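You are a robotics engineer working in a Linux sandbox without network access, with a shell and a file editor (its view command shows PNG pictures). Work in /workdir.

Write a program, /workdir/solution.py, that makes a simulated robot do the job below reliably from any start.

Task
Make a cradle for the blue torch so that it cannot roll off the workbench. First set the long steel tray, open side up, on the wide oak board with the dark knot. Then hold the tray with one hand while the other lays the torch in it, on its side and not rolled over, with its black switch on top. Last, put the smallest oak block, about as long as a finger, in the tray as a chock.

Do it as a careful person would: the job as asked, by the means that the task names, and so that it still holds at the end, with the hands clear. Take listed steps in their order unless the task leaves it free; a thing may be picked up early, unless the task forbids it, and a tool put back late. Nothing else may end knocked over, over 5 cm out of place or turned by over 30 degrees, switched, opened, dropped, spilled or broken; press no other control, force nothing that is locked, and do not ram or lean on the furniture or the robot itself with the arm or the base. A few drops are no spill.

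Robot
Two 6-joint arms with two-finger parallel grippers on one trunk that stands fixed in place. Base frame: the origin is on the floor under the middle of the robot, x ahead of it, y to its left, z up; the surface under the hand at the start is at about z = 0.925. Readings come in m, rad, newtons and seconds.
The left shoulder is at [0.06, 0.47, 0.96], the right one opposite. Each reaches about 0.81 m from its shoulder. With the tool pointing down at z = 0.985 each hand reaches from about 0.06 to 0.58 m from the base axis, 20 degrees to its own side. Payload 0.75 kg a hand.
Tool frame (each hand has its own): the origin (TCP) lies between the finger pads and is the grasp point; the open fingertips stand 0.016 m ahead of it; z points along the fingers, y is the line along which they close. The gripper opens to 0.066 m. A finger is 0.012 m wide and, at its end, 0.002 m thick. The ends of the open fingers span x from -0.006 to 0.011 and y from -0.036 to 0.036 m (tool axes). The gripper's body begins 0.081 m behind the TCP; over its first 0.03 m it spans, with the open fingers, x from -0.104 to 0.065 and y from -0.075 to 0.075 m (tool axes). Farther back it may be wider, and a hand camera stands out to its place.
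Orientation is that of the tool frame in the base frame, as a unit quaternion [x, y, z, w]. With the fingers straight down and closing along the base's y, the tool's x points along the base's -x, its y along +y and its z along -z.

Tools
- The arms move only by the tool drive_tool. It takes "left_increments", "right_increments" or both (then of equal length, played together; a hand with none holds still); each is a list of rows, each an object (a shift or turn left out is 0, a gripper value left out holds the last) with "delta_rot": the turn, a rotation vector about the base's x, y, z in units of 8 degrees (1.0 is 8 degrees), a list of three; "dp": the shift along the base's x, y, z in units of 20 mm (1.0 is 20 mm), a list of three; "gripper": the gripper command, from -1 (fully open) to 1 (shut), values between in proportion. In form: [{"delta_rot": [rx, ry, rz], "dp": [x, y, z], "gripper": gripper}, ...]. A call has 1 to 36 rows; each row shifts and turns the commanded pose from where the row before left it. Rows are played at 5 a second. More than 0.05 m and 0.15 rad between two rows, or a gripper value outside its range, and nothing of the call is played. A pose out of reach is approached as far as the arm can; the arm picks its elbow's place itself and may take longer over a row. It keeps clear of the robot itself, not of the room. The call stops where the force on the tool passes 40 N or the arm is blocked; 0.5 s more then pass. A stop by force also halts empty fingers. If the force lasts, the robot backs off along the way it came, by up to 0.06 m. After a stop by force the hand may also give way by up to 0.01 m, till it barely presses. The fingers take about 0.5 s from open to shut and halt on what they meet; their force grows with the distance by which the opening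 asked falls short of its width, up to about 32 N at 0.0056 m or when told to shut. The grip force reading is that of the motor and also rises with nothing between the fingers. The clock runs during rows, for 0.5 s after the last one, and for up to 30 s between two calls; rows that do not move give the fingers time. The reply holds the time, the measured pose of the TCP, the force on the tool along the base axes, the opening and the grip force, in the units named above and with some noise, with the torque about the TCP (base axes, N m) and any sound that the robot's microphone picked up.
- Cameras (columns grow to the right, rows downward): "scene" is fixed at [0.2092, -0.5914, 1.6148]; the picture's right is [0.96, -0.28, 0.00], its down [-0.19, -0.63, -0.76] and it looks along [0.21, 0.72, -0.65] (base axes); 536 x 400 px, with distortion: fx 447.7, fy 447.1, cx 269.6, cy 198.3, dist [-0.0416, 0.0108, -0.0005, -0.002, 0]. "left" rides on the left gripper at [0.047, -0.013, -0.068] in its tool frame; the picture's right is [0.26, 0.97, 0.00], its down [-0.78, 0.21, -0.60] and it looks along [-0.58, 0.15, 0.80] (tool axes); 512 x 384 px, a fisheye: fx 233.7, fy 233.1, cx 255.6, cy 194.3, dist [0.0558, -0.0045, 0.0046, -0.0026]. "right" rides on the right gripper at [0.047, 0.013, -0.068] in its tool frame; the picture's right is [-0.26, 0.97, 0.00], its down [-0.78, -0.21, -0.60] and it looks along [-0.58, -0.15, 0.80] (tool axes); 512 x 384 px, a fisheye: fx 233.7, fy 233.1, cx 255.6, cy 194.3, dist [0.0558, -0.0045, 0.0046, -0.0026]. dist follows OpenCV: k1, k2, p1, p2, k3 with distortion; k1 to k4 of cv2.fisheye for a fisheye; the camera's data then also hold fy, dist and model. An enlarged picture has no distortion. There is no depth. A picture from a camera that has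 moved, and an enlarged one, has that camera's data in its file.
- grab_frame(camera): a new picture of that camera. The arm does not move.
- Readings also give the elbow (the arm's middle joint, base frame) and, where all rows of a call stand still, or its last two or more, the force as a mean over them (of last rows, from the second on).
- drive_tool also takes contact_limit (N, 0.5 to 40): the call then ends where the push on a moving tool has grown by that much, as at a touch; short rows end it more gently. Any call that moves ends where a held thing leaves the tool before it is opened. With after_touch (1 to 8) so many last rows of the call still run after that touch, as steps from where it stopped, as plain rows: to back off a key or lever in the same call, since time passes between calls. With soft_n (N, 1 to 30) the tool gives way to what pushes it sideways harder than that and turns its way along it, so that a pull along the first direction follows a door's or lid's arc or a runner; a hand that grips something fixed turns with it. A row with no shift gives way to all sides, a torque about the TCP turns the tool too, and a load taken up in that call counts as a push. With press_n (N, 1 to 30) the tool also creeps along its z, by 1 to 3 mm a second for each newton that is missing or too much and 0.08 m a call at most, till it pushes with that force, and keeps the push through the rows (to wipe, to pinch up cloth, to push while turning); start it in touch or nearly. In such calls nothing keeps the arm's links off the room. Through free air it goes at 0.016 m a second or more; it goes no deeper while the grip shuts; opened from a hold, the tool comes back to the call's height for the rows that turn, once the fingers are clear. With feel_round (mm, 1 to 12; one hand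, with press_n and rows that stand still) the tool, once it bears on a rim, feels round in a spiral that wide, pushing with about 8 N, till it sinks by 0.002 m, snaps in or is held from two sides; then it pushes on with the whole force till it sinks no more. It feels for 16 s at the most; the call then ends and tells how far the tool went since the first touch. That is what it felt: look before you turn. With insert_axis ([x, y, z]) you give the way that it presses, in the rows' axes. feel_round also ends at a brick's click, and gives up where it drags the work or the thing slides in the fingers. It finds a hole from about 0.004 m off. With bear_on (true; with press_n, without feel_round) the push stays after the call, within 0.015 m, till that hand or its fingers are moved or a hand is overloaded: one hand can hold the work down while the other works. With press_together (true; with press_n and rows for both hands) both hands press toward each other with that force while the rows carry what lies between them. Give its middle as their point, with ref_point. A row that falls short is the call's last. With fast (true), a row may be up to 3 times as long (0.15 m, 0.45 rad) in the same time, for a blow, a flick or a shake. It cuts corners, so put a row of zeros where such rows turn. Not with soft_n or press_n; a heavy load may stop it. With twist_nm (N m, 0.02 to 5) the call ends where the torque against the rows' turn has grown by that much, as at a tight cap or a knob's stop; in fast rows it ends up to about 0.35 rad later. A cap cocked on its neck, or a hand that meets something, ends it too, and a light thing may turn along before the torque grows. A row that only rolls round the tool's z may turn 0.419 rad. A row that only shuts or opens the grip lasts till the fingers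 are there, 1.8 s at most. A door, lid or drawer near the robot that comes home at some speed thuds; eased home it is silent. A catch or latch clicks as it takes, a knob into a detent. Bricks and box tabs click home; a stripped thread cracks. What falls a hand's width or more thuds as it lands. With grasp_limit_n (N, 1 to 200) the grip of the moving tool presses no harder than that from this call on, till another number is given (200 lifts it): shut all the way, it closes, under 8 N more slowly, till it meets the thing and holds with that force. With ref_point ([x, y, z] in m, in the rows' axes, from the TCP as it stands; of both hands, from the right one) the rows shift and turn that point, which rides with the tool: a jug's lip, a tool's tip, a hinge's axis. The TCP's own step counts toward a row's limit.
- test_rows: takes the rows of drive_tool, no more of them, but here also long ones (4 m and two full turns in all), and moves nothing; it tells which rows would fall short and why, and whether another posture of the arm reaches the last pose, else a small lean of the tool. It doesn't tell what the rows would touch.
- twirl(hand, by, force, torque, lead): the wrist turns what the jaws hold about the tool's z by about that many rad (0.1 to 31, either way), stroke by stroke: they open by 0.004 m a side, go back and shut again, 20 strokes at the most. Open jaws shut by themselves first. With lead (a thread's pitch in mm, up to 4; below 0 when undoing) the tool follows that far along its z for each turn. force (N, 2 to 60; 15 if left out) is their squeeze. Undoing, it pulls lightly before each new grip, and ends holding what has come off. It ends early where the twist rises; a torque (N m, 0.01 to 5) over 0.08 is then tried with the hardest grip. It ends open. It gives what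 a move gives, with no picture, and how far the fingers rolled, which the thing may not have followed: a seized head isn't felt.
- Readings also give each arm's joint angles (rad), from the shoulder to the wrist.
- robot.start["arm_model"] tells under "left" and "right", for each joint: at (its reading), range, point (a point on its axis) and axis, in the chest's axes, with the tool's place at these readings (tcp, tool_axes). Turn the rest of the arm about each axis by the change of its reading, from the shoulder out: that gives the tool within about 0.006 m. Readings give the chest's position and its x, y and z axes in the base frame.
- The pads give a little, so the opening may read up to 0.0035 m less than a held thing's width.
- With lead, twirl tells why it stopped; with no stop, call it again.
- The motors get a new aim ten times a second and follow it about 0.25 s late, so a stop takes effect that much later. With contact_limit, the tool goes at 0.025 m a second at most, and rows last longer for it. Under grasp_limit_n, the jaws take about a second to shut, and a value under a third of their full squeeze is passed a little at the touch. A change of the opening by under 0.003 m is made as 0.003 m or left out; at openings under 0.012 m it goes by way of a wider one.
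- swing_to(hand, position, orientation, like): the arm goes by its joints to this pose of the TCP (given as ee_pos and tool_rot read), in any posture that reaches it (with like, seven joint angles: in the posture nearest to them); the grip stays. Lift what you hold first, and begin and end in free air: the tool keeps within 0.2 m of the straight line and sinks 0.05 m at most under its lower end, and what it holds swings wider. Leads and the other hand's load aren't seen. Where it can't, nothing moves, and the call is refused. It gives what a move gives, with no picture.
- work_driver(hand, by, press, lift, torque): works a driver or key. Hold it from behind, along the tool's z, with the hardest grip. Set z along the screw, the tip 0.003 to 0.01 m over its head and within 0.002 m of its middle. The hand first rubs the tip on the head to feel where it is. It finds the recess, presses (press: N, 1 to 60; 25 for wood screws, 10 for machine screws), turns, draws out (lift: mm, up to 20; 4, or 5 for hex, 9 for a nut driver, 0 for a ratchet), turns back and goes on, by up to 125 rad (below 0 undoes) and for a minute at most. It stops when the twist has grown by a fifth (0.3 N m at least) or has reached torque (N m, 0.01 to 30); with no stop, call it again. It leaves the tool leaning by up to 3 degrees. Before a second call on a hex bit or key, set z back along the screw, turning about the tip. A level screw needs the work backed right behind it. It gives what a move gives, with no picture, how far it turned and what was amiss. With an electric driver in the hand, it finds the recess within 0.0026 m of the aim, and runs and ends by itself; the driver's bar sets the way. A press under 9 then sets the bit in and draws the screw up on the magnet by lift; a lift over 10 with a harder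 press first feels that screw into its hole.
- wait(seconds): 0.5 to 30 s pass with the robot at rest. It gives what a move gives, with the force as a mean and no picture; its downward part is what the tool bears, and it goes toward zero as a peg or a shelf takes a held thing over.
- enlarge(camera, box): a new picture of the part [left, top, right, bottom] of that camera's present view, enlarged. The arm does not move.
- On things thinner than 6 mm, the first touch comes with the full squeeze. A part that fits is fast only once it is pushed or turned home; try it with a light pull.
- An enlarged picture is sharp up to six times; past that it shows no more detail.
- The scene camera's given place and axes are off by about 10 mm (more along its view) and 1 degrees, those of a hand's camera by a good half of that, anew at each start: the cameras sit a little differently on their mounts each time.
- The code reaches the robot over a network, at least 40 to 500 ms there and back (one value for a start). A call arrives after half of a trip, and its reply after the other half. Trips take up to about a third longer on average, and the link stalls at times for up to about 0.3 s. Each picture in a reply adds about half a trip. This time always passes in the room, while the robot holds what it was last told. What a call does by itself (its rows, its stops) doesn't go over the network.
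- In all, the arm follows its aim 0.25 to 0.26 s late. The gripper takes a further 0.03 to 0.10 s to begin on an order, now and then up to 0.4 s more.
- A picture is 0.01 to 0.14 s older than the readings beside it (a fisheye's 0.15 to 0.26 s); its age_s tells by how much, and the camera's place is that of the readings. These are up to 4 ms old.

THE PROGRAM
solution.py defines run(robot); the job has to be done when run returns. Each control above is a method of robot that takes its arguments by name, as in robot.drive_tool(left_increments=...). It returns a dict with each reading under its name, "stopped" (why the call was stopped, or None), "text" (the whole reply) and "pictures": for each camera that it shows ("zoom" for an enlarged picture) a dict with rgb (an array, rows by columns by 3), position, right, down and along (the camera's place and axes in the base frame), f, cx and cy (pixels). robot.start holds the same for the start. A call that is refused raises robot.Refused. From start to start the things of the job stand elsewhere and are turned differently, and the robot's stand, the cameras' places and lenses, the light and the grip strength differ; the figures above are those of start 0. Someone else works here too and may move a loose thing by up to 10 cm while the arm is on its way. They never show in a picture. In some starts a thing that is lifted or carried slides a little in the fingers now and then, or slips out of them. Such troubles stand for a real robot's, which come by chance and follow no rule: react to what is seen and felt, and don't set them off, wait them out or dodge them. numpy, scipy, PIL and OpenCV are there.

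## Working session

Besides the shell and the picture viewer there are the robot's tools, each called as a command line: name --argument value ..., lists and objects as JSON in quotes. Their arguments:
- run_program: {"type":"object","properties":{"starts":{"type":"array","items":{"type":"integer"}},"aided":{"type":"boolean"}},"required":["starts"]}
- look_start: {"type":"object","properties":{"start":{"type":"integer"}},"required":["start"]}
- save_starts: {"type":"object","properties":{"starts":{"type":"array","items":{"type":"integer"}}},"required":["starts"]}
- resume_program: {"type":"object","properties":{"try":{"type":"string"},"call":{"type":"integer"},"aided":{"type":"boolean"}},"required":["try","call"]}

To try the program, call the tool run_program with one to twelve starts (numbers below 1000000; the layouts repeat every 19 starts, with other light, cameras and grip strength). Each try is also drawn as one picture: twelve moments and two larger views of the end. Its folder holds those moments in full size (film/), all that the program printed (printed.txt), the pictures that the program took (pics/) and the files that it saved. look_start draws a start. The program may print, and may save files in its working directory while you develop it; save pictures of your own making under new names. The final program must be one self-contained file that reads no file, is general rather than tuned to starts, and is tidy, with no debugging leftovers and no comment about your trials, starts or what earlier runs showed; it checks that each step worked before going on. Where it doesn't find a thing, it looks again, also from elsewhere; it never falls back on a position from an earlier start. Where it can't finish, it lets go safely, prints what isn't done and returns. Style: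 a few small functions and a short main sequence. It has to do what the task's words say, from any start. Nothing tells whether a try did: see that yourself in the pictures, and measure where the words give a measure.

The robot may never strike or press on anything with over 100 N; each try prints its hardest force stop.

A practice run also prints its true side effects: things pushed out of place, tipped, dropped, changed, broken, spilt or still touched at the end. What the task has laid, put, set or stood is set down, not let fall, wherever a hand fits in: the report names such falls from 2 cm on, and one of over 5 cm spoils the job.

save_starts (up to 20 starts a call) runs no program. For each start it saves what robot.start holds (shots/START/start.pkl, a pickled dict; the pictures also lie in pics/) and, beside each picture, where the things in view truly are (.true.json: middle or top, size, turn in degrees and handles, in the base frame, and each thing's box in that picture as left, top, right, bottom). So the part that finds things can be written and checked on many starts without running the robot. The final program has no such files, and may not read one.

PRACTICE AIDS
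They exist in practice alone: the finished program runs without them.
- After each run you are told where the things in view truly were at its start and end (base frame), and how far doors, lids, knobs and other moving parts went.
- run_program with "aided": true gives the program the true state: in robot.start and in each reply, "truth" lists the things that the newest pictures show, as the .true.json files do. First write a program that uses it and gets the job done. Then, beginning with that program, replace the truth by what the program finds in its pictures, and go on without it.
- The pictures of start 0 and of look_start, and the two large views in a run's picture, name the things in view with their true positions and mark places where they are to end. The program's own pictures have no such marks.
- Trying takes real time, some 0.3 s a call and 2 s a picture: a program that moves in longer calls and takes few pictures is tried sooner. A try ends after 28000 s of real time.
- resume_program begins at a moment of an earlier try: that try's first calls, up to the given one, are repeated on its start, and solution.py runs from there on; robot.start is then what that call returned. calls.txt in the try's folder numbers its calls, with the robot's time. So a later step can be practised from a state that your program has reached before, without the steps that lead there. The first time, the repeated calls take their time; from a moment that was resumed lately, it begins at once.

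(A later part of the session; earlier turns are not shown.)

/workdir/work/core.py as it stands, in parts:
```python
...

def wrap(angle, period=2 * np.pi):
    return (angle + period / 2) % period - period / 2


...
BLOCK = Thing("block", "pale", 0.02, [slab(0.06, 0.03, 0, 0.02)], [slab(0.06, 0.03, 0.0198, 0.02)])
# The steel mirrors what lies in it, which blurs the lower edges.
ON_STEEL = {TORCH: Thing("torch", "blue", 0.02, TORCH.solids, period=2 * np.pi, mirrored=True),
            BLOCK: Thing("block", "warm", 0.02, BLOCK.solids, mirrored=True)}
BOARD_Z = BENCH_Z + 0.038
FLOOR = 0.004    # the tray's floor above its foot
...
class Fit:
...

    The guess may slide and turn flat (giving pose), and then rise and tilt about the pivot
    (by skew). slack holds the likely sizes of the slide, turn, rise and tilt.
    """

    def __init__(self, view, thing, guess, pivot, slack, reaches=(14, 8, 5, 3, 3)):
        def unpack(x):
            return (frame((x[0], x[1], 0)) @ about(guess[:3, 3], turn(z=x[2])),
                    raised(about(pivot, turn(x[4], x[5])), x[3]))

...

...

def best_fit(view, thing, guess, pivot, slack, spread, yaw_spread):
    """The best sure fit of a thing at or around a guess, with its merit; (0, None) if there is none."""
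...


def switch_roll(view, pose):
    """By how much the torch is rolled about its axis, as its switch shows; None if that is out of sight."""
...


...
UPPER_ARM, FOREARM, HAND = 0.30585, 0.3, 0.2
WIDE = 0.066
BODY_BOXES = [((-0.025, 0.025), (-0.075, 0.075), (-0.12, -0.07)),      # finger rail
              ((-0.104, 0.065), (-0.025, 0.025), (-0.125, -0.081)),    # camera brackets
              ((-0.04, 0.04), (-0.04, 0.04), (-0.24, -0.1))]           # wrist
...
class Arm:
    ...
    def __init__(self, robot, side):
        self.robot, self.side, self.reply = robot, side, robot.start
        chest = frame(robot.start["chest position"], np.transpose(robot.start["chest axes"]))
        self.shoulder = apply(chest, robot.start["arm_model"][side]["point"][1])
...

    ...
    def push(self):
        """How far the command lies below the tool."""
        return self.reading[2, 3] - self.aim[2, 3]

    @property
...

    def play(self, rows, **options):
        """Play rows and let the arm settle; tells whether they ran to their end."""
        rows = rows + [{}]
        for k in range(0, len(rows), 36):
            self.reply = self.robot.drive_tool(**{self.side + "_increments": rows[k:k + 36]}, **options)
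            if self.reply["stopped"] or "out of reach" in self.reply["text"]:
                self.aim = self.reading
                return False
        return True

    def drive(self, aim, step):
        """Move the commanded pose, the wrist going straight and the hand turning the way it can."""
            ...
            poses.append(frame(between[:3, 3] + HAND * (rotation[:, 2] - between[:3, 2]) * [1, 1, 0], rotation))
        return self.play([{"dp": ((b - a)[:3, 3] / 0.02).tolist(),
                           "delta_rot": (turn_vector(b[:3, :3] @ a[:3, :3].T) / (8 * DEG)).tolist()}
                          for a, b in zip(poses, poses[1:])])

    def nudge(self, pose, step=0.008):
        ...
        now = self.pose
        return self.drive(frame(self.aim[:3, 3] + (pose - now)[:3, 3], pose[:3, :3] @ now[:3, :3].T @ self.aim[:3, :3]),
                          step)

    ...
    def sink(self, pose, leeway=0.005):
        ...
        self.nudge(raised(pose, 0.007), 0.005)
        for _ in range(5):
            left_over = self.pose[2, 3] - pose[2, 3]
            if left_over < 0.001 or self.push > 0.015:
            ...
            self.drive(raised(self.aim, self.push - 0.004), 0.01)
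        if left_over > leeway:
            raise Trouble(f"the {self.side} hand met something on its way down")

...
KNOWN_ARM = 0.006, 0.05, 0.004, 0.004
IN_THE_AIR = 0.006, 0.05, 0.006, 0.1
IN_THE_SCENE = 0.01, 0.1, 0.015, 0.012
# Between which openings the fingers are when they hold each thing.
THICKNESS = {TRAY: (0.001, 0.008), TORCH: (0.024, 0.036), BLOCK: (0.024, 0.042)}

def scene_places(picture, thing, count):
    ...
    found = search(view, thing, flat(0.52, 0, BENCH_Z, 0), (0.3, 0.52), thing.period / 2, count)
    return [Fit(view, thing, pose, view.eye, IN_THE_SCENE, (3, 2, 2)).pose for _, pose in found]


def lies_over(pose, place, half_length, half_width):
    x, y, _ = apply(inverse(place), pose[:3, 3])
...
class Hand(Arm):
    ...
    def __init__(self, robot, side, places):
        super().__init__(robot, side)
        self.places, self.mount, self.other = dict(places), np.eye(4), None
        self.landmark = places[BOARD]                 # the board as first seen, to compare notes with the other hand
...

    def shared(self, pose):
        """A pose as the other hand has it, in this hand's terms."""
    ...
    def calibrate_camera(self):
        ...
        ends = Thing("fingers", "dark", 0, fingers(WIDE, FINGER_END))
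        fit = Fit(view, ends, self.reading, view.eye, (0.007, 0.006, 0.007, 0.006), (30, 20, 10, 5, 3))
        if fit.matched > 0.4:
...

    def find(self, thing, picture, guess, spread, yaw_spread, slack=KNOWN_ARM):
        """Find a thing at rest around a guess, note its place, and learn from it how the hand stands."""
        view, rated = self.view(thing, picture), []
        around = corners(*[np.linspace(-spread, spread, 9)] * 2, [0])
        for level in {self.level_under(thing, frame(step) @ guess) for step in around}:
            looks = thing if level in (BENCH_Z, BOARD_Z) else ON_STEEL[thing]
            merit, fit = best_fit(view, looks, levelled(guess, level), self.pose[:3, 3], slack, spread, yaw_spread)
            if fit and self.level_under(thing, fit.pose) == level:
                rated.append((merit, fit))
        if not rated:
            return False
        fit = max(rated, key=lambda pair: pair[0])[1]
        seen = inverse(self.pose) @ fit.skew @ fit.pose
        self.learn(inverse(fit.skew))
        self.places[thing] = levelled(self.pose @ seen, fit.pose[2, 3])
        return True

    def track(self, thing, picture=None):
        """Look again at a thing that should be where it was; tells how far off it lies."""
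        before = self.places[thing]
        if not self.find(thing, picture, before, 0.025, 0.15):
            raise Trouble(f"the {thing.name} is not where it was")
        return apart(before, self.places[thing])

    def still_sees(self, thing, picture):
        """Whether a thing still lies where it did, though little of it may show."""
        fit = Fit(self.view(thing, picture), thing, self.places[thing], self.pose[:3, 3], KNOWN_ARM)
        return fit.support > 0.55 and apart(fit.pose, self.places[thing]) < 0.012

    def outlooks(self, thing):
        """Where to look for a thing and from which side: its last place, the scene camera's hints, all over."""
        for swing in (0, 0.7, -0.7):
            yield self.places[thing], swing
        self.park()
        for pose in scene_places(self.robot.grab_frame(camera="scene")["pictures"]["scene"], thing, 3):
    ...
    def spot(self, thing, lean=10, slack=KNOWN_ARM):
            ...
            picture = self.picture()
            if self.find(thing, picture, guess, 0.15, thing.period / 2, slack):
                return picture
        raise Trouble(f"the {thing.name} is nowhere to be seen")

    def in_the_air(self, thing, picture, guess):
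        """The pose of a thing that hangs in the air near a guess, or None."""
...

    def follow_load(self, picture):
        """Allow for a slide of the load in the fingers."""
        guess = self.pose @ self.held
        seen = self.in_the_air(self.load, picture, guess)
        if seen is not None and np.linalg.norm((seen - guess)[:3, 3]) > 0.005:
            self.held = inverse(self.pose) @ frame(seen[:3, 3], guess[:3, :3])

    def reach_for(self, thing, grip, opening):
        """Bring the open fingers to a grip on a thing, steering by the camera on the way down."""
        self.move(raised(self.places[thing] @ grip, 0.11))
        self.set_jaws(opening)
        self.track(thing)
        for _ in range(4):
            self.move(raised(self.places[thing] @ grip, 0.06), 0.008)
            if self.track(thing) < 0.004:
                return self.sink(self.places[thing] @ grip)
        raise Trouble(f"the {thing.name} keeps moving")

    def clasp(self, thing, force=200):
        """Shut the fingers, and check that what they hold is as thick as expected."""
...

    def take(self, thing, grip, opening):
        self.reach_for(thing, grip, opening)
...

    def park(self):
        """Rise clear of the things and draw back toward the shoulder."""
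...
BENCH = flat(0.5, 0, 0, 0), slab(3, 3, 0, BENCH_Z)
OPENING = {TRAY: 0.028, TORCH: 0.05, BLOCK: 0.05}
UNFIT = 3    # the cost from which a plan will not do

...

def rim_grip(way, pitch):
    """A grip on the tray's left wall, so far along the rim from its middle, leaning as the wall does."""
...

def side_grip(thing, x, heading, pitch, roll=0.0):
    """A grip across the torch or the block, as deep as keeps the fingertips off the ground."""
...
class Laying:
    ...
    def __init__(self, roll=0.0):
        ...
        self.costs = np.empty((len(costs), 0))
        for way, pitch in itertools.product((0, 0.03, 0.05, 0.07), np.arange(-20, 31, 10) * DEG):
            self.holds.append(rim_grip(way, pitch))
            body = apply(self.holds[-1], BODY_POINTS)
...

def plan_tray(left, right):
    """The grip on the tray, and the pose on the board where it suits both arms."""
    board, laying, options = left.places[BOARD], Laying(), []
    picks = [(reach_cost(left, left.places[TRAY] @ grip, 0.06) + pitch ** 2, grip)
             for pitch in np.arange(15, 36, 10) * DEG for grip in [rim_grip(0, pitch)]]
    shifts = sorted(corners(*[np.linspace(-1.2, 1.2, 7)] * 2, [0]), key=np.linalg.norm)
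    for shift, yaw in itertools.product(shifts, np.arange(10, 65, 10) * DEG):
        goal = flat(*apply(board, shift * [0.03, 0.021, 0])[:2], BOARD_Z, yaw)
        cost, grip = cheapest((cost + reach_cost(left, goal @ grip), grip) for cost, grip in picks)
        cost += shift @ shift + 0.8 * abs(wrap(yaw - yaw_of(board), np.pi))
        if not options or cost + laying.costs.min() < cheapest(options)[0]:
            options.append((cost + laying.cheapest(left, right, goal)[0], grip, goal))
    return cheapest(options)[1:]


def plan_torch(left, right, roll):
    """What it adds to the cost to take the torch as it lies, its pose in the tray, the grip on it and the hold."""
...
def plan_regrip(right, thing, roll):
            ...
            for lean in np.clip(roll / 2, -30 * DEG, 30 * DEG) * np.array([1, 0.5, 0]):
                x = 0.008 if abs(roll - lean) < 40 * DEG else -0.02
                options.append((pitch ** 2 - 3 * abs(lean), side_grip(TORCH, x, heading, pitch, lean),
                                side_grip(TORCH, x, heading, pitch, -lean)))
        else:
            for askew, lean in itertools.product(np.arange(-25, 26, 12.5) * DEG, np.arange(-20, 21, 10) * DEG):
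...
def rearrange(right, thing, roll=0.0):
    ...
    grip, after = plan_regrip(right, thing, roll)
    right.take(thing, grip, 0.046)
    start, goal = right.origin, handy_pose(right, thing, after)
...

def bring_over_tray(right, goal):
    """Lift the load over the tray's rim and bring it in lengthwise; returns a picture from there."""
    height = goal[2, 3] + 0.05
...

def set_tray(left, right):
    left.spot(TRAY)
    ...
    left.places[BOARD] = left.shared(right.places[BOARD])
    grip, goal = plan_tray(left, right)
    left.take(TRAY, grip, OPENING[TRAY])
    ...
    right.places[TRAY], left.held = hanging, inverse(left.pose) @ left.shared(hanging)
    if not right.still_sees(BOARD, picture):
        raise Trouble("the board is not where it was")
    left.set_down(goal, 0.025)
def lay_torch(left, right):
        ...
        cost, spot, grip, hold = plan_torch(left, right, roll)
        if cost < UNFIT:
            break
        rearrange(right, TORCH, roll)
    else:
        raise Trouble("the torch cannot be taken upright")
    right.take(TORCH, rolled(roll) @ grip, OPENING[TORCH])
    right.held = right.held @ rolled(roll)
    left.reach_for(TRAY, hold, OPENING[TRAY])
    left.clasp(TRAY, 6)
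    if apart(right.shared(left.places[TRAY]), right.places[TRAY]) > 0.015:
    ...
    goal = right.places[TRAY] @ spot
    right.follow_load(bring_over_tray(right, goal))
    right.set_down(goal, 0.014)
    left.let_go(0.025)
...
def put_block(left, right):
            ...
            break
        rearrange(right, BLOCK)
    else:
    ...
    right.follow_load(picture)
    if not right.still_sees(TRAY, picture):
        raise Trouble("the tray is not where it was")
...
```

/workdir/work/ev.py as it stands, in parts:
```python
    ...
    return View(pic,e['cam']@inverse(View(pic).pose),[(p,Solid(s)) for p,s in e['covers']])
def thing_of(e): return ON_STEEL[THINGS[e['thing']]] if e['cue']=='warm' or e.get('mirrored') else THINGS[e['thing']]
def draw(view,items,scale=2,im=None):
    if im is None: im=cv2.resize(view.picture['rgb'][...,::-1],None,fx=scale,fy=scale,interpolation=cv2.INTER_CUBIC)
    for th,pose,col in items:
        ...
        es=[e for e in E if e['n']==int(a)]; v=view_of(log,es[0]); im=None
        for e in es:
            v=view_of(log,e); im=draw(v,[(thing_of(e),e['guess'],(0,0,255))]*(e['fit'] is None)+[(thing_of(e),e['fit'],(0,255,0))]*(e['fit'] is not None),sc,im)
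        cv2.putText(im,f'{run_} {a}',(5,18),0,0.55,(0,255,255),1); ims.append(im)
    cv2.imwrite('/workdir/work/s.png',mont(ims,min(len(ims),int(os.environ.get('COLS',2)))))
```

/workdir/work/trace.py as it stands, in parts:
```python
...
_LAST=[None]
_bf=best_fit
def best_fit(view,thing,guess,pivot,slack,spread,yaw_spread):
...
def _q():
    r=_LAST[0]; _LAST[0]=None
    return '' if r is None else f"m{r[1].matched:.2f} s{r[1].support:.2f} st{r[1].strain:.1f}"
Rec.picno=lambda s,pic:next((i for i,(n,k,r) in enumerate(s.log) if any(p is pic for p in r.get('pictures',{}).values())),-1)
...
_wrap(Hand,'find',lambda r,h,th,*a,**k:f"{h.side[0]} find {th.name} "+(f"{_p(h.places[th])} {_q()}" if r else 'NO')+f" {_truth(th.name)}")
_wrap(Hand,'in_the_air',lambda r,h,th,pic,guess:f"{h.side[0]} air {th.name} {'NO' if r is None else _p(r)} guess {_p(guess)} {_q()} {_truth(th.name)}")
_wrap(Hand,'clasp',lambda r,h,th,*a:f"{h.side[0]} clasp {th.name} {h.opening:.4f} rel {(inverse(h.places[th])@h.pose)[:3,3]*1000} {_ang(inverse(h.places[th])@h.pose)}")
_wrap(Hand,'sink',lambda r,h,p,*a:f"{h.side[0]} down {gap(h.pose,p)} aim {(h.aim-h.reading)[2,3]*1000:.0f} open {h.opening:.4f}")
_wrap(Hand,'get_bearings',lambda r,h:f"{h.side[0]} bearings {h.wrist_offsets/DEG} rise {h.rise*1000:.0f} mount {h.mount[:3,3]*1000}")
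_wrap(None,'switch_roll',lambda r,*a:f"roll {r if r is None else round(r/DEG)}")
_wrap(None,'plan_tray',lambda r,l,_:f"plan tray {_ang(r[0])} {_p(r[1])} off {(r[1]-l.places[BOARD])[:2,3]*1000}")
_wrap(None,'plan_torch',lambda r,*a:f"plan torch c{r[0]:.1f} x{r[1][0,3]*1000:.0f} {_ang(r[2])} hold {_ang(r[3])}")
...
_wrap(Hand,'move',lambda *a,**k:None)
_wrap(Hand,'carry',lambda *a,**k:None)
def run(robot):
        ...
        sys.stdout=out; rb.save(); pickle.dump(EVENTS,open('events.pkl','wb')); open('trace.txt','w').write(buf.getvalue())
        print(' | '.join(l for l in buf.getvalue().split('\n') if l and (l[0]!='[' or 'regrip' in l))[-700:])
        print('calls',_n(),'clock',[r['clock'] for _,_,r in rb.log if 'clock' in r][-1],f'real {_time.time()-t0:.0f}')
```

```bash
cd /workdir; cp -r src work/src_016; python3 - <<'E'
def sub(p,pairs):
    s=open(p).read()
    for a,b in pairs:
        if isinstance(a,tuple):
            i=s.index(a[0]); j=s.index(a[1],i) if a[1] else len(s); s=s[:i]+b+s[j:]
        else:
            assert s.count(a)==1,(p,a,s.count(a)); s=s.replace(a,b)
    open(p,'w').write(s)
open('work/edit.py','w').write('''def sub(p,pairs):
    p='/workdir/'+p; s=open(p).read()
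    for a,b in pairs:
        if isinstance(a,tuple):
            i=s.index(a[0]); j=s.index(a[1],i) if a[1] else len(s); s=s[:i]+b+s[j:]
        else:
            assert s.count(a)==1,(p,a,s.count(a)); s=s.replace(a,b)
    open(p,'w').write(s)
''')
sub('src/10_geometry.py',[
 ('''def wrap(angle''','''def is_level(pose):
    return pose[2, 2] > 1 - 1e-9


def wrap(angle'''),
 (('# The steel mirrors','BOARD_Z = '),'''# How each thing may look: the block can stand on its edge, and the steel mirrors the lower edges of what lies in it.
ON_WOOD = {BOARD: [BOARD], TRAY: [TRAY], TORCH: [TORCH],
           BLOCK: [BLOCK, Thing("block", "pale", 0.03, [slab(0.06, 0.02, 0, 0.03)], [slab(0.06, 0.02, 0.0298, 0.03)])]}
ON_STEEL = {TORCH: [Thing("torch", "blue", 0.02, TORCH.solids, period=2 * np.pi, mirrored=True)],
            BLOCK: [Thing("block", "warm", look.level, look.solids, mirrored=True) for look in ON_WOOD[BLOCK]]}
'''),
])
sub('src/20_vision.py',[
 ('''    The guess may slide and turn flat (giving pose), and then rise and tilt about the pivot
    (by skew). slack holds the likely sizes of the slide, turn, rise and tilt.
''','''    The guess may slide and turn flat (giving pose), and then rise and tilt (by skew) about
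    the pivot or else about itself. slack holds the likely sizes of the slide, turn, rise and tilt.
'''),
 ('def __init__(self, view, thing, guess, pivot, slack, reaches=(14, 8, 5, 3, 3)):','def __init__(self, view, thing, guess, slack, pivot=None, reaches=(14, 8, 5, 3, 3)):'),
 ('raised(about(pivot, turn(x[4], x[5])), x[3]))','raised(about(guess[:3, 3] if pivot is None else pivot, turn(x[4], x[5])), x[3]))'),
 (('def best_fit','def switch_roll'),'''def sure_fits(view, thing, guess, spread, yaw_spread, slack, pivot=None):
    """The sure fits of a thing at and around a guess, as (merit, fit) pairs."""
    found = search(view, thing, guess, (spread, spread), yaw_spread)
    tilt = inverse(levelled(guess, guess[2, 3])) @ guess
    starts = [(found[0][0], guess)] + [(score, pose @ tilt) for score, pose in found]
    fits = [(score, Fit(view, thing, pose, slack, pivot)) for score, pose in starts]
    return [(score + fit.matched - 0.03 * fit.strain - 0.1 * np.linalg.norm((fit.pose - guess)[:2, 3]) / spread, fit)
            for score, fit in fits if fit.sure]


def best_fit(rated):
    return max(rated, key=lambda pair: pair[0])[1]


'''),
])
sub('src/30_arm.py',[
 ("        self.robot, self.side, self.reply = robot, side, robot.start\n","        self.robot, self.side, self.reply, self.other = robot, side, robot.start, None\n"),
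 ('''        """How far the command lies below the tool."""
        return self.reading[2, 3] - self.aim[2, 3]
''','''        """The upward force on the tool, the joints' friction included."""
        return self.reply[self.side + "_ft_force"][2]
'''),
 (('    def play(','    def drive('),'''    def play(self, rows, **options):
        """Play rows and let the arm settle. A stop makes the measured poses the commanded ones."""
        rows = rows + [{}]
        for k in range(0, len(rows), 36):
            reply = self.robot.drive_tool(**{self.side + "_increments": rows[k:k + 36]}, **options)
            self.reply = self.other.reply = reply
            if reply["stopped"] or "out of reach" in reply["text"]:
                self.aim, self.other.aim = self.reading, self.other.reading
                break

'''),
 ('''        return self.play([{"dp": ((b - a)[:3, 3] / 0.02).tolist(),
                           "delta_rot": (turn_vector(b[:3, :3] @ a[:3, :3].T) / (8 * DEG)).tolist()}
                          for a, b in zip(poses, poses[1:])])''','''        self.play([{"dp": ((b - a)[:3, 3] / 0.02).tolist(),
                    "delta_rot": (turn_vector(b[:3, :3] @ a[:3, :3].T) / (8 * DEG)).tolist()}
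                   for a, b in zip(poses, poses[1:])])'''),
 ('''        return self.drive(frame(self.aim[:3, 3] + (pose - now)[:3, 3], pose[:3, :3] @ now[:3, :3].T @ self.aim[:3, :3]),
                          step)''','''        self.drive(frame((self.aim + pose - now)[:3, 3], pose[:3, :3] @ now[:3, :3].T @ self.aim[:3, :3]), step)'''),
 (('        for _ in range(5):\n            left_over','        if left_over > leeway'),'''        for _ in range(8):
            left_over = self.pose[2, 3] - pose[2, 3]
            if left_over < 0.001 or self.push > 14:
                break
            self.nudge(pose if left_over > 0.003 else raised(self.pose, -0.003), 0.004)
        left_over = self.pose[2, 3] - pose[2, 3]
        if self.push > 10:
            self.drive(raised(self.aim, (self.push - 6) / STIFFNESS), 0.01)
'''),
 ('WIDE = 0.066\n','WIDE = 0.066\nSTIFFNESS = 600    # N/m at the tool\n'),
])
sub('src/40_hand.py',[
 ('IN_THE_AIR = 0.006, 0.05, 0.006, 0.1\n','ASLANT = 0.006, 0.05, 0.008, 0.1\n'),
 ('BLOCK: (0.024, 0.042)}','BLOCK: (0.015, 0.042)}'),
 ('Fit(view, thing, pose, view.eye, IN_THE_SCENE, (3, 2, 2))','Fit(view, thing, pose, IN_THE_SCENE, view.eye, (3, 2, 2))'),
 ('Fit(view, ends, self.reading, view.eye, (0.007, 0.006, 0.007, 0.006), (30, 20, 10, 5, 3))','Fit(view, ends, self.reading, (0.007, 0.006, 0.007, 0.006), view.eye, (30, 20, 10, 5, 3))'),
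 ('self.places[thing], self.pose[:3, 3], KNOWN_ARM)','self.places[thing], KNOWN_ARM, self.pose[:3, 3])'),
 (('        self.places, self.mount, self.other','    def shared'),'''        self.places, self.mount = dict(places), np.eye(4)
        self.landmark = places[BOARD]                   # the board as first seen, to compare notes with the other hand
        self.load = self.held = self.taken_at = None    # the thing it carries, its pose in the hand, the hand's pose then

'''),
 (('    def find(','    def still_sees'),'''    def find(self, thing, picture, guess, spread, yaw_spread, slack=KNOWN_ARM):
        """Find a thing that lies flat around a guess, note its place, and learn from it how the hand stands."""
        view, rated = self.view(thing, picture), []
        around = corners(*[np.linspace(-spread, spread, 9)] * 2, [0])
        for level in {self.level_under(thing, frame(step) @ guess) for step in around}:
            for look in (ON_WOOD if level in (BENCH_Z, BOARD_Z) else ON_STEEL)[thing]:
                fits = sure_fits(view, look, levelled(guess, level), spread, yaw_spread, slack, self.pose[:3, 3])
                rated += [(merit, fit) for merit, fit in fits if self.level_under(thing, fit.pose) == level]
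        if rated:
            fit = best_fit(rated)
            seen = inverse(self.pose) @ fit.skew @ fit.pose
            self.learn(inverse(fit.skew))
            self.places[thing] = levelled(self.pose @ seen, fit.pose[2, 3])
        return bool(rated)

    def find_aslant(self, thing, picture, guesses, spread=0.025, yaw_spread=0.2):
        """Find a thing that hangs in the air or leans on something around some guesses, and note its place."""
        view, looks = self.view(thing, picture), [thing, ON_STEEL[BLOCK][0]] if thing is BLOCK else [thing]
        rated = [pair for look in looks for guess in guesses
                 for pair in sure_fits(view, look, guess, spread, yaw_spread, ASLANT)]
        if rated:
            fit = best_fit(rated)
            self.places[thing] = fit.skew @ fit.pose
        return bool(rated)

    def track(self, thing, picture=None):
        """Look again at a thing that should be where it was; tells how far off it lies."""
        before = self.places[thing]
        if not (self.find(thing, picture, before, 0.025, 0.15) if is_level(before)
                else self.find_aslant(thing, picture, [before])):
            raise Trouble(f"the {thing.name} is not where it was")
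        return apart(before, self.places[thing])

'''),
 (('            if self.find(thing, picture, guess, 0.15','        raise Trouble(f"the {thing.name} is nowhere'),'''            if (self.find(thing, picture, guess, 0.15, thing.period / 2, slack)
                    or self.find_aslant(thing, picture, leaning_poses(thing, guess), 0.15, thing.period / 2)):
                return picture
'''),
 ('def lies_over(','''def leaning_poses(thing, pose):
    """Ways in which a thing near a pose may lean on the board or on the tray."""
    heights = {BOARD: (), TRAY: (0.02,)}.get(thing, (0.025, 0.055))
    tilts = [(0, -0.25), (0, 0.25)] + ([(0, 0)] if thing is TORCH else [(-0.3, 0), (0.3, 0)])
    return [levelled(pose, BENCH_Z + height) @ frame(rotation=turn(*tilt)) for height in heights for tilt in tilts]


def lies_over('''),
 (('    def in_the_air','    def reach_for'),'''    def follow_load(self, picture):
        """Allow for a slide of the load in the fingers."""
        guess = self.pose @ self.held
        if self.find_aslant(self.load, picture, [guess]):
            seen = self.places[self.load][:3, 3]
            if np.linalg.norm(seen - guess[:3, 3]) > 0.005:
                self.held = inverse(self.pose) @ frame(seen, guess[:3, :3])

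    def play(self, rows, **options):
        """Play rows, and check that the load stays in the fingers."""
        super().play(rows, **options)
        thing = self.load
        if thing:
            self.places[thing] = self.pose @ self.held
            if self.opening < THICKNESS[thing][0]:
                self.load, self.places[thing] = None, levelled(self.places[thing], BENCH_Z)
                raise Trouble(f"the {thing.name} slipped out of the fingers")

'''),
 (('    def take(','    def park'),'''    def take(self, thing, grip, counted_as):
        """Take hold of a thing by a grip. From then on the grip counts as another, which turns the thing."""
        self.reach_for(thing, grip)
        self.clasp(thing)
        self.load, self.taken_at = thing, self.pose
        self.held = inverse(self.pose) @ self.places[thing] @ grip @ inverse(counted_as)

    def lift(self, height):
        """Raise the load straight up to a height."""
        self.move(raised(self.pose, height - (self.pose @ self.held)[2, 3]), step=0.015)

    def carry(self, pose, tolerance=0.015):
        self.move(pose @ inverse(self.held), tolerance, 0.015)

    def set_down(self, pose, gap):
        """Lower the load to a pose until it rests, and let go of it."""
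        self.sink(raised(pose, -0.002) @ inverse(self.held), 0.01)
        self.let_go(gap)

    def let_go(self, gap):
        """Open the fingers by a gap and draw them up."""
        if self.load:
            place = self.places[self.load]
            self.places[self.load], self.load = levelled(place, self.level_under(self.load, place)), None
        self.set_jaws(self.opening + gap)
        self.move(raised(self.pose, max(BENCH_Z + 0.13 - self.pose[2, 3], 0)), step=0.01)

    def put_back(self):
        """Return the load to where it was taken from, and withdraw."""
        if self.load:
            with contextlib.suppress(Trouble):
                height = max(self.pose[2, 3], self.taken_at[2, 3]) + 0.03
                for pose in (self.pose, self.taken_at):
                    self.move(raised(pose, height - pose[2, 3]))
                self.sink(self.taken_at)
        with contextlib.suppress(Trouble):
            self.let_go(0.016)
            self.park()

'''),
 ('def reach_for(self, thing, grip, opening):','def reach_for(self, thing, grip):'),
 ('self.set_jaws(opening)\n','self.set_jaws(OPENING[thing])\n'),
 ('''# Between which openings the fingers are when they hold each thing.
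''','''# How far the fingers open to take each thing, and between which openings they are when they hold it.
OPENING = {TRAY: 0.028, TORCH: 0.048, BLOCK: 0.048}
'''),
])
sub('src/50_plan.py',[
 ('OPENING = {TRAY: 0.028, TORCH: 0.05, BLOCK: 0.05}\n',''),
 (('def rim_grip','def side_grip'),'''def rim_grip(x, pitch, lean=0.0):
    """A grip on the tray's left wall, sloping as the wall does but for a lean."""
    return hand_at((x, 0.061, 0.024), 0, pitch, lean - 20 * DEG)


'''),
 ('for way, pitch in itertools.product((0, 0.03, 0.05, 0.07)','for x, pitch in itertools.product((0, 0.03, 0.05, 0.07)'),
 ('rim_grip(way, pitch))','rim_grip(x, pitch))'),
 (('def plan_tray','def plan_torch'),'''def plan_tray(left, right):
    """The grip on the tray as it lies, the same grip on it when level, and the pose on the board that suits both arms."""
    tray, board, laying, options = left.places[TRAY], left.places[BOARD], Laying(), []
    picks = [(reach_cost(left, tray @ grip, 0.06) + pitch ** 2, grip, rim_grip(0, pitch))
             for pitch in np.arange(15, 36, 10) * DEG for grip in [rim_grip(0, pitch, -np.arcsin(tray[2, 1]))]]
    shifts = sorted(corners(*[np.linspace(-1.2, 1.2, 7)] * 2, [0]), key=np.linalg.norm)
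    for shift, yaw in itertools.product(shifts, np.arange(10, 65, 10) * DEG):
        goal = flat(*apply(board, shift * [0.03, 0.021, 0])[:2], BOARD_Z, yaw)
        cost, *grips = cheapest((cost + reach_cost(left, goal @ level), grip, level) for cost, grip, level in picks)
        cost += shift @ shift + 0.8 * abs(wrap(yaw - yaw_of(board), np.pi))
        if not options or cost + laying.costs.min() < cheapest(options)[0]:
            options.append((cost + laying.cheapest(left, right, goal)[0], *grips, goal))
    return cheapest(options)[1:]


'''),
 ('''                x = 0.008 if abs(roll - lean) < 40 * DEG else -0.02
                options.append((pitch ** 2 - 3 * abs(lean), side_grip(TORCH, x, heading, pitch, lean),
                                side_grip(TORCH, x, heading, pitch, -lean)))
''','''                for x in (0.008, -0.02) if abs(roll - lean) < 40 * DEG else (-0.02,):    # off the switch
                    options.append((pitch ** 2 - 3 * abs(lean) - 20 * x, side_grip(TORCH, x, heading, pitch, lean),
                                    side_grip(TORCH, x, heading, pitch, -lean)))
'''),
])
sub('src/60_job.py',[
 (('    right.take(thing, grip, 0.046)','def set_tray'),'''    goal = handy_pose(right, thing, after)
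    right.take(thing, grip, after)
    height = right.places[thing][2, 3] + 0.05
    right.lift(height)
    right.carry(levelled(goal, height))
    right.follow_load(right.picture())
    right.set_down(goal, 0.016)


def bring_over_tray(right, goal):
    """Lift the load over the tray's rim and bring it in lengthwise; returns a picture from there."""
    right.lift(goal[2, 3] + 0.05)
    if apart(right.places[right.load], goal) > 0.1:
        right.carry(raised(goal, 0.05) @ frame((-0.08, 0, 0)))
    right.carry(raised(goal, 0.04), tolerance=0.008)
    picture = right.picture()
    right.follow_load(picture)
    return picture


'''),
 (('    grip, goal = plan_tray','    if not right.still_sees(BOARD, picture):\n        raise'),'''    grip, level, goal = plan_tray(left, right)
    left.take(TRAY, grip, level)
    left.lift(BOARD_Z + 0.03)
    left.carry(raised(goal, 0.03))
    picture = right.picture()
    if not right.find_aslant(TRAY, picture, [right.shared(left.places[TRAY])]):
        raise Trouble("the tray does not hang as it should")
    left.held = inverse(left.pose) @ left.shared(right.places[TRAY])
'''),
 ('''        if cost < UNFIT:
            break
        rearrange(right, TORCH, roll)''','''        if cost < UNFIT and right.places[TORCH][2, 3] == BENCH_Z:
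            break
        rearrange(right, TORCH, roll)'''),
 ('''    right.take(TORCH, rolled(roll) @ grip, OPENING[TORCH])
    right.held = right.held @ rolled(roll)
    left.reach_for(TRAY, hold, OPENING[TRAY])
''','''    right.take(TORCH, rolled(roll) @ grip, grip)
    left.reach_for(TRAY, hold)
'''),
 ('    right.follow_load(bring_over_tray(right, goal))\n','    bring_over_tray(right, goal)\n'),
 (('        rearrange(right, BLOCK)','    if not right.still_sees(TRAY, picture)'),'''        if lies_over(right.places[BLOCK], right.places[TRAY], 0.1, 0.052):
            return    # it has fallen in, too near the torch for the fingers
        rearrange(right, BLOCK)
    else:
        raise Trouble("the block is out of reach")
    right.take(BLOCK, grip, there)
    picture = bring_over_tray(right, chock_pose(right))
'''),
])
sub('work/trace.py',[
 (('_bf=best_fit','def _q'),'''_sf=sure_fits
def sure_fits(view,thing,guess,spread,yaw_spread,slack,pivot=None):
    rs=_sf(view,thing,guess,spread,yaw_spread,slack,pivot); r=max(rs,key=lambda p:p[0],default=(0,None))
    EVENTS.append(dict(n=_n(),pic=RB[0].picno(view.picture),cam=view.pose,covers=[(p,s.points) for p,s in view.covers],thing=thing.name,cue=thing.cue,level=thing.level,mirrored=thing.mirrored,guess=guess,pivot=pivot,slack=slack,spread=spread,yaw_spread=yaw_spread,merit=r[0],fit=r[1] and (r[1].skew@r[1].pose)))
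    if r[1] and (_LAST[0] is None or r[0]>_LAST[0][0]): _LAST[0]=(*r,thing)
    return rs
'''),
 ('st{r[1].strain:.1f}"','st{r[1].strain:.1f}"+" EDGE"*(r[2].level==0.03)'),
 (("_wrap(Hand,'in_the_air'","_wrap(Hand,'clasp'"),'''_wrap(Hand,'find_aslant',lambda r,h,th,pic,gs,*a:f"{h.side[0]} aslant {th.name} {_p(h.places[th]) if r else 'NO'} "+(f"guess {_p(gs[0])}" if len(gs)==1 else '')+f" {_q()} {_truth(th.name)}")
'''),
 ("{_p(r[1])} off {(r[1]-l","{_p(r[2])} off {(r[2]-l"),
 ("aim {(h.aim-h.reading)[2,3]*1000:.0f}","push {h.push:.0f}"),
 ("_wrap(Hand,'carry',lambda *a,**k:None)","_wrap(Hand,'play',lambda *a,**k:None)"),
 ("print(' | '.join(l for l in buf.getvalue().split('\\n') if l and (l[0]!='[' or 'regrip' in l))[-700:])","print(' | '.join(l.replace('Trying again: the','').replace('plan regrip','regrip')[:(12 if l[0]=='[' else 45)] for l in buf.getvalue().split('\\n') if l and (l[0]!='[' or 'regrip' in l) and 'left the tool' not in l)[-700:])"),
])
sub('work/ev.py',[(("def thing_of","def draw"),'''def thing_of(e):
    t=THINGS[e['thing']]; return (ON_STEEL if e['mirrored'] else ON_WOOD)[t][int(e.get('level')==0.03)]
'''),
 (("        for e in es:\n            v=view_of","        cv2.putText"),'''        good=[e for e in es if e['fit'] is not None]
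        e=max(good,key=lambda e:e.get('merit',0)) if good else es[0]
        v=view_of(log,e); im=draw(v,[(thing_of(e),e['fit'],(0,255,0)) if good else (thing_of(e),e['guess'],(0,0,255))],sc,im)
''')])
open('work/drop.py','w').write('''"""dev: staged drops to test the recovery"""
_rng=[None]; _plan={}; _carry=Hand.carry
def _dropping(self,pose,tolerance=0.015):
    if _rng[0] is None:
        r=_rng[0]=np.random.default_rng(int(sum(RB[0].start['left_joint angles']+RB[0].start['right_joint angles'])*1e4)%10007+SEED)
        _plan.update({TRAY:[0,r.uniform(.25,.65)]})
        for t in (TORCH,BLOCK): _plan[t]=[0,r.uniform(.65,1)] if r.random()<.5 else [1,r.uniform(0,1)]
    th=self.load
    if th in _plan and pose[2,3]>BOARD_Z+0.025 and th.name in WHICH:
        _plan[th][0]-=1
        if _plan[th][0]<0:
            f=_plan.pop(th)[1]; a=self.places[th]
            mid=frame((1-f)*a[:3,3]+f*pose[:3,3],turn(*f*turn_vector(pose[:3,:3]@a[:3,:3].T))@a[:3,:3])
            _carry(self,mid); print(f'DROP {th.name} {f:.2f}')
            Arm.play(self,[{'gripper':float(1-2*(self.opening+0.02)/WIDE)},{},{}]); self.set_jaws(0)
    _carry(self,pose,tolerance)
Hand.carry=_dropping
SEED=0; WHICH=('tray','torch','block')
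''')
E
python3 work/build.py work/dbg.py work/trace.py work/drop.py; python3 -m pyflakes work/core.py 2>/dev/null; python3 -c "
import sys; sys.path.insert(0,'work'); import core"; awk 'length>120{print FILENAME": "FNR": "length}' src/*.py; cat work/t_plan.py | head -30
```

```text
src/40_hand.py: 41: 122
src/50_plan.py: 52: 125
src/50_plan.py: 73: 122
src/50_plan.py: 130: 125
src/50_plan.py: 134: 121
import sys; sys.path.insert(0,'/workdir/work')
from ev import *
from layouts import layout
import time
def hands(s):
    d=pickle.load(open(f'/workdir/shots/{s}/start.pkl','rb')); o=layout(s)
    P={THINGS[n]:flat(*o[k]['centre'][:2],BENCH_Z,wrap((o[k]['yaw']+a)*DEG,THINGS[n].period)) for k,(n,a) in NAMES.items()}
    rb=Fake(d); L,R=Hand(rb,'left',P),Hand(rb,'right',P); L.other,R.other=R,L
    return L,R
def ang(g):
    z=g[:3,2]; y=g[:3,1]
    return f"x{g[0,3]*1000:.0f} z{g[2,3]*1000:.0f} hd{np.arctan2(-y[0],y[1])/DEG:.0f} p{np.arcsin(g[2,0]/np.hypot(g[2,0],g[2,2]))/-DEG:.0f} r{np.arcsin(y[2])/DEG:.0f}"
if __name__=='__main__':
  for s in map(int,sys.argv[1:] or range(19)):
    L,R=hands(s); t0=time.time()
    g,goal=plan_tray(L,R); B=L.places[BOARD]
    line=f"{s:2d} tray {ang(g)} yaw {yaw_of(goal)/DEG:.0f} (mis {wrap(yaw_of(goal)-yaw_of(B),np.pi)/DEG:.0f}) off {(goal-B)[:2,3]*1000} e {L.effort(raised(L.places[TRAY]@g,.06)):.2f} {L.effort(goal@g):.2f}"
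    L.places[TRAY]=R.places[TRAY]=goal
    for _ in range(3):
        c,spot,g,h=plan_torch(L,R,0); u=g
        if c<UNFIT: break
        g,a=plan_regrip(R,TORCH,0); p=handy_pose(R,TORCH,a); line+=f"\n     REGRIP c{c:.1f} {ang(g)} -> {(p-R.places[TORCH])[:2,3]*1000} yaw {yaw_of(R.places[TORCH])/DEG:.0f}->{yaw_of(p)/DEG:.0f}\n     "; R.places[TORCH]=p
    cl=clearance(apply(h,BODY_POINTS),[(raised(spot@u,k),b) for b in BODY for k in(0,.04)])
    line+=f" | torch c{c:.1f} {ang(g)} e {R.effort(R.places[TORCH]@g):.2f} {R.effort(goal@spot@u):.2f} | hold {ang(h)} e {L.effort(goal@h):.2f} cl {cl*1000:.0f}"
    R.places[TORCH]=goal@spot
    for _ in range(3):
        c,g,th=plan_block(R)
        if c<UNFIT: break
        g,a=plan_regrip(R,BLOCK,0); p=handy_pose(R,BLOCK,a); line+=f"\n     REGRIP c{c:.1f} {ang(g)} e {R.effort(R.places[BLOCK]@g):.2f} -> {(p-R.places[BLOCK])[:2,3]*1000} yaw {yaw_of(R.places[BLOCK])/DEG:.0f}->{yaw_of(p)/DEG:.0f}\n     "; R.places[BLOCK]=p
    line+=f" | block c{c:.1f} {ang(g)} e {R.effort(R.places[BLOCK]@g):.2f} {R.effort(chock_pose(R)@th):.2f} {time.time()-t0:.1f}s"
```

```bash
cd /workdir; ls; cat work/drop.py; wc -l src/*; cat work/build.py
```

```text
pics
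runs
shots
solution.py
src
start0
work
"""dev: staged drops to test the recovery"""
_rng=[None]; _plan={}; _carry=Hand.carry
def _dropping(self,pose,tolerance=0.015):
    if _rng[0] is None:
        r=_rng[0]=np.random.default_rng(int(sum(RB[0].start['left_joint angles']+RB[0].start['right_joint angles'])*1e4)%10007+SEED)
        _plan.update({TRAY:[0,r.uniform(.25,.65)]})
        for t in (TORCH,BLOCK): _plan[t]=[0,r.uniform(.65,1)] if r.random()<.5 else [1,r.uniform(0,1)]
    th=self.load
    if th in _plan and pose[2,3]>BOARD_Z+0.025 and th.name in WHICH:
        _plan[th][0]-=1
        if _plan[th][0]<0:
            f=_plan.pop(th)[1]; a=self.places[th]
            mid=frame((1-f)*a[:3,3]+f*pose[:3,3],turn(*f*turn_vector(pose[:3,:3]@a[:3,:3].T))@a[:3,:3])
            _carry(self,mid); print(f'DROP {th.name} {f:.2f}')
            Arm.play(self,[{'gripper':float(1-2*(self.opening+0.02)/WIDE)},{},{}]); self.set_jaws(0)
    _carry(self,pose,tolerance)
Hand.carry=_dropping
SEED=0; WHICH=('tray','torch','block')
  190 src/10_geometry.py
  181 src/20_vision.py
  175 src/30_arm.py
  236 src/40_hand.py
  138 src/50_plan.py
  164 src/60_job.py
 1084 total
import glob,sys
parts=sorted(glob.glob('/workdir/src/*.py'))
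src=''.join(open(p).read() for p in parts).rstrip()+'\n'
open('/workdir/work/core.py','w').write(src)
if len(sys.argv)>1:
    extra=''.join('\n\n'+open(a).read() for a in sys.argv[1:] if a!='final')
    open('/workdir/solution.py','w').write(src+extra)
```

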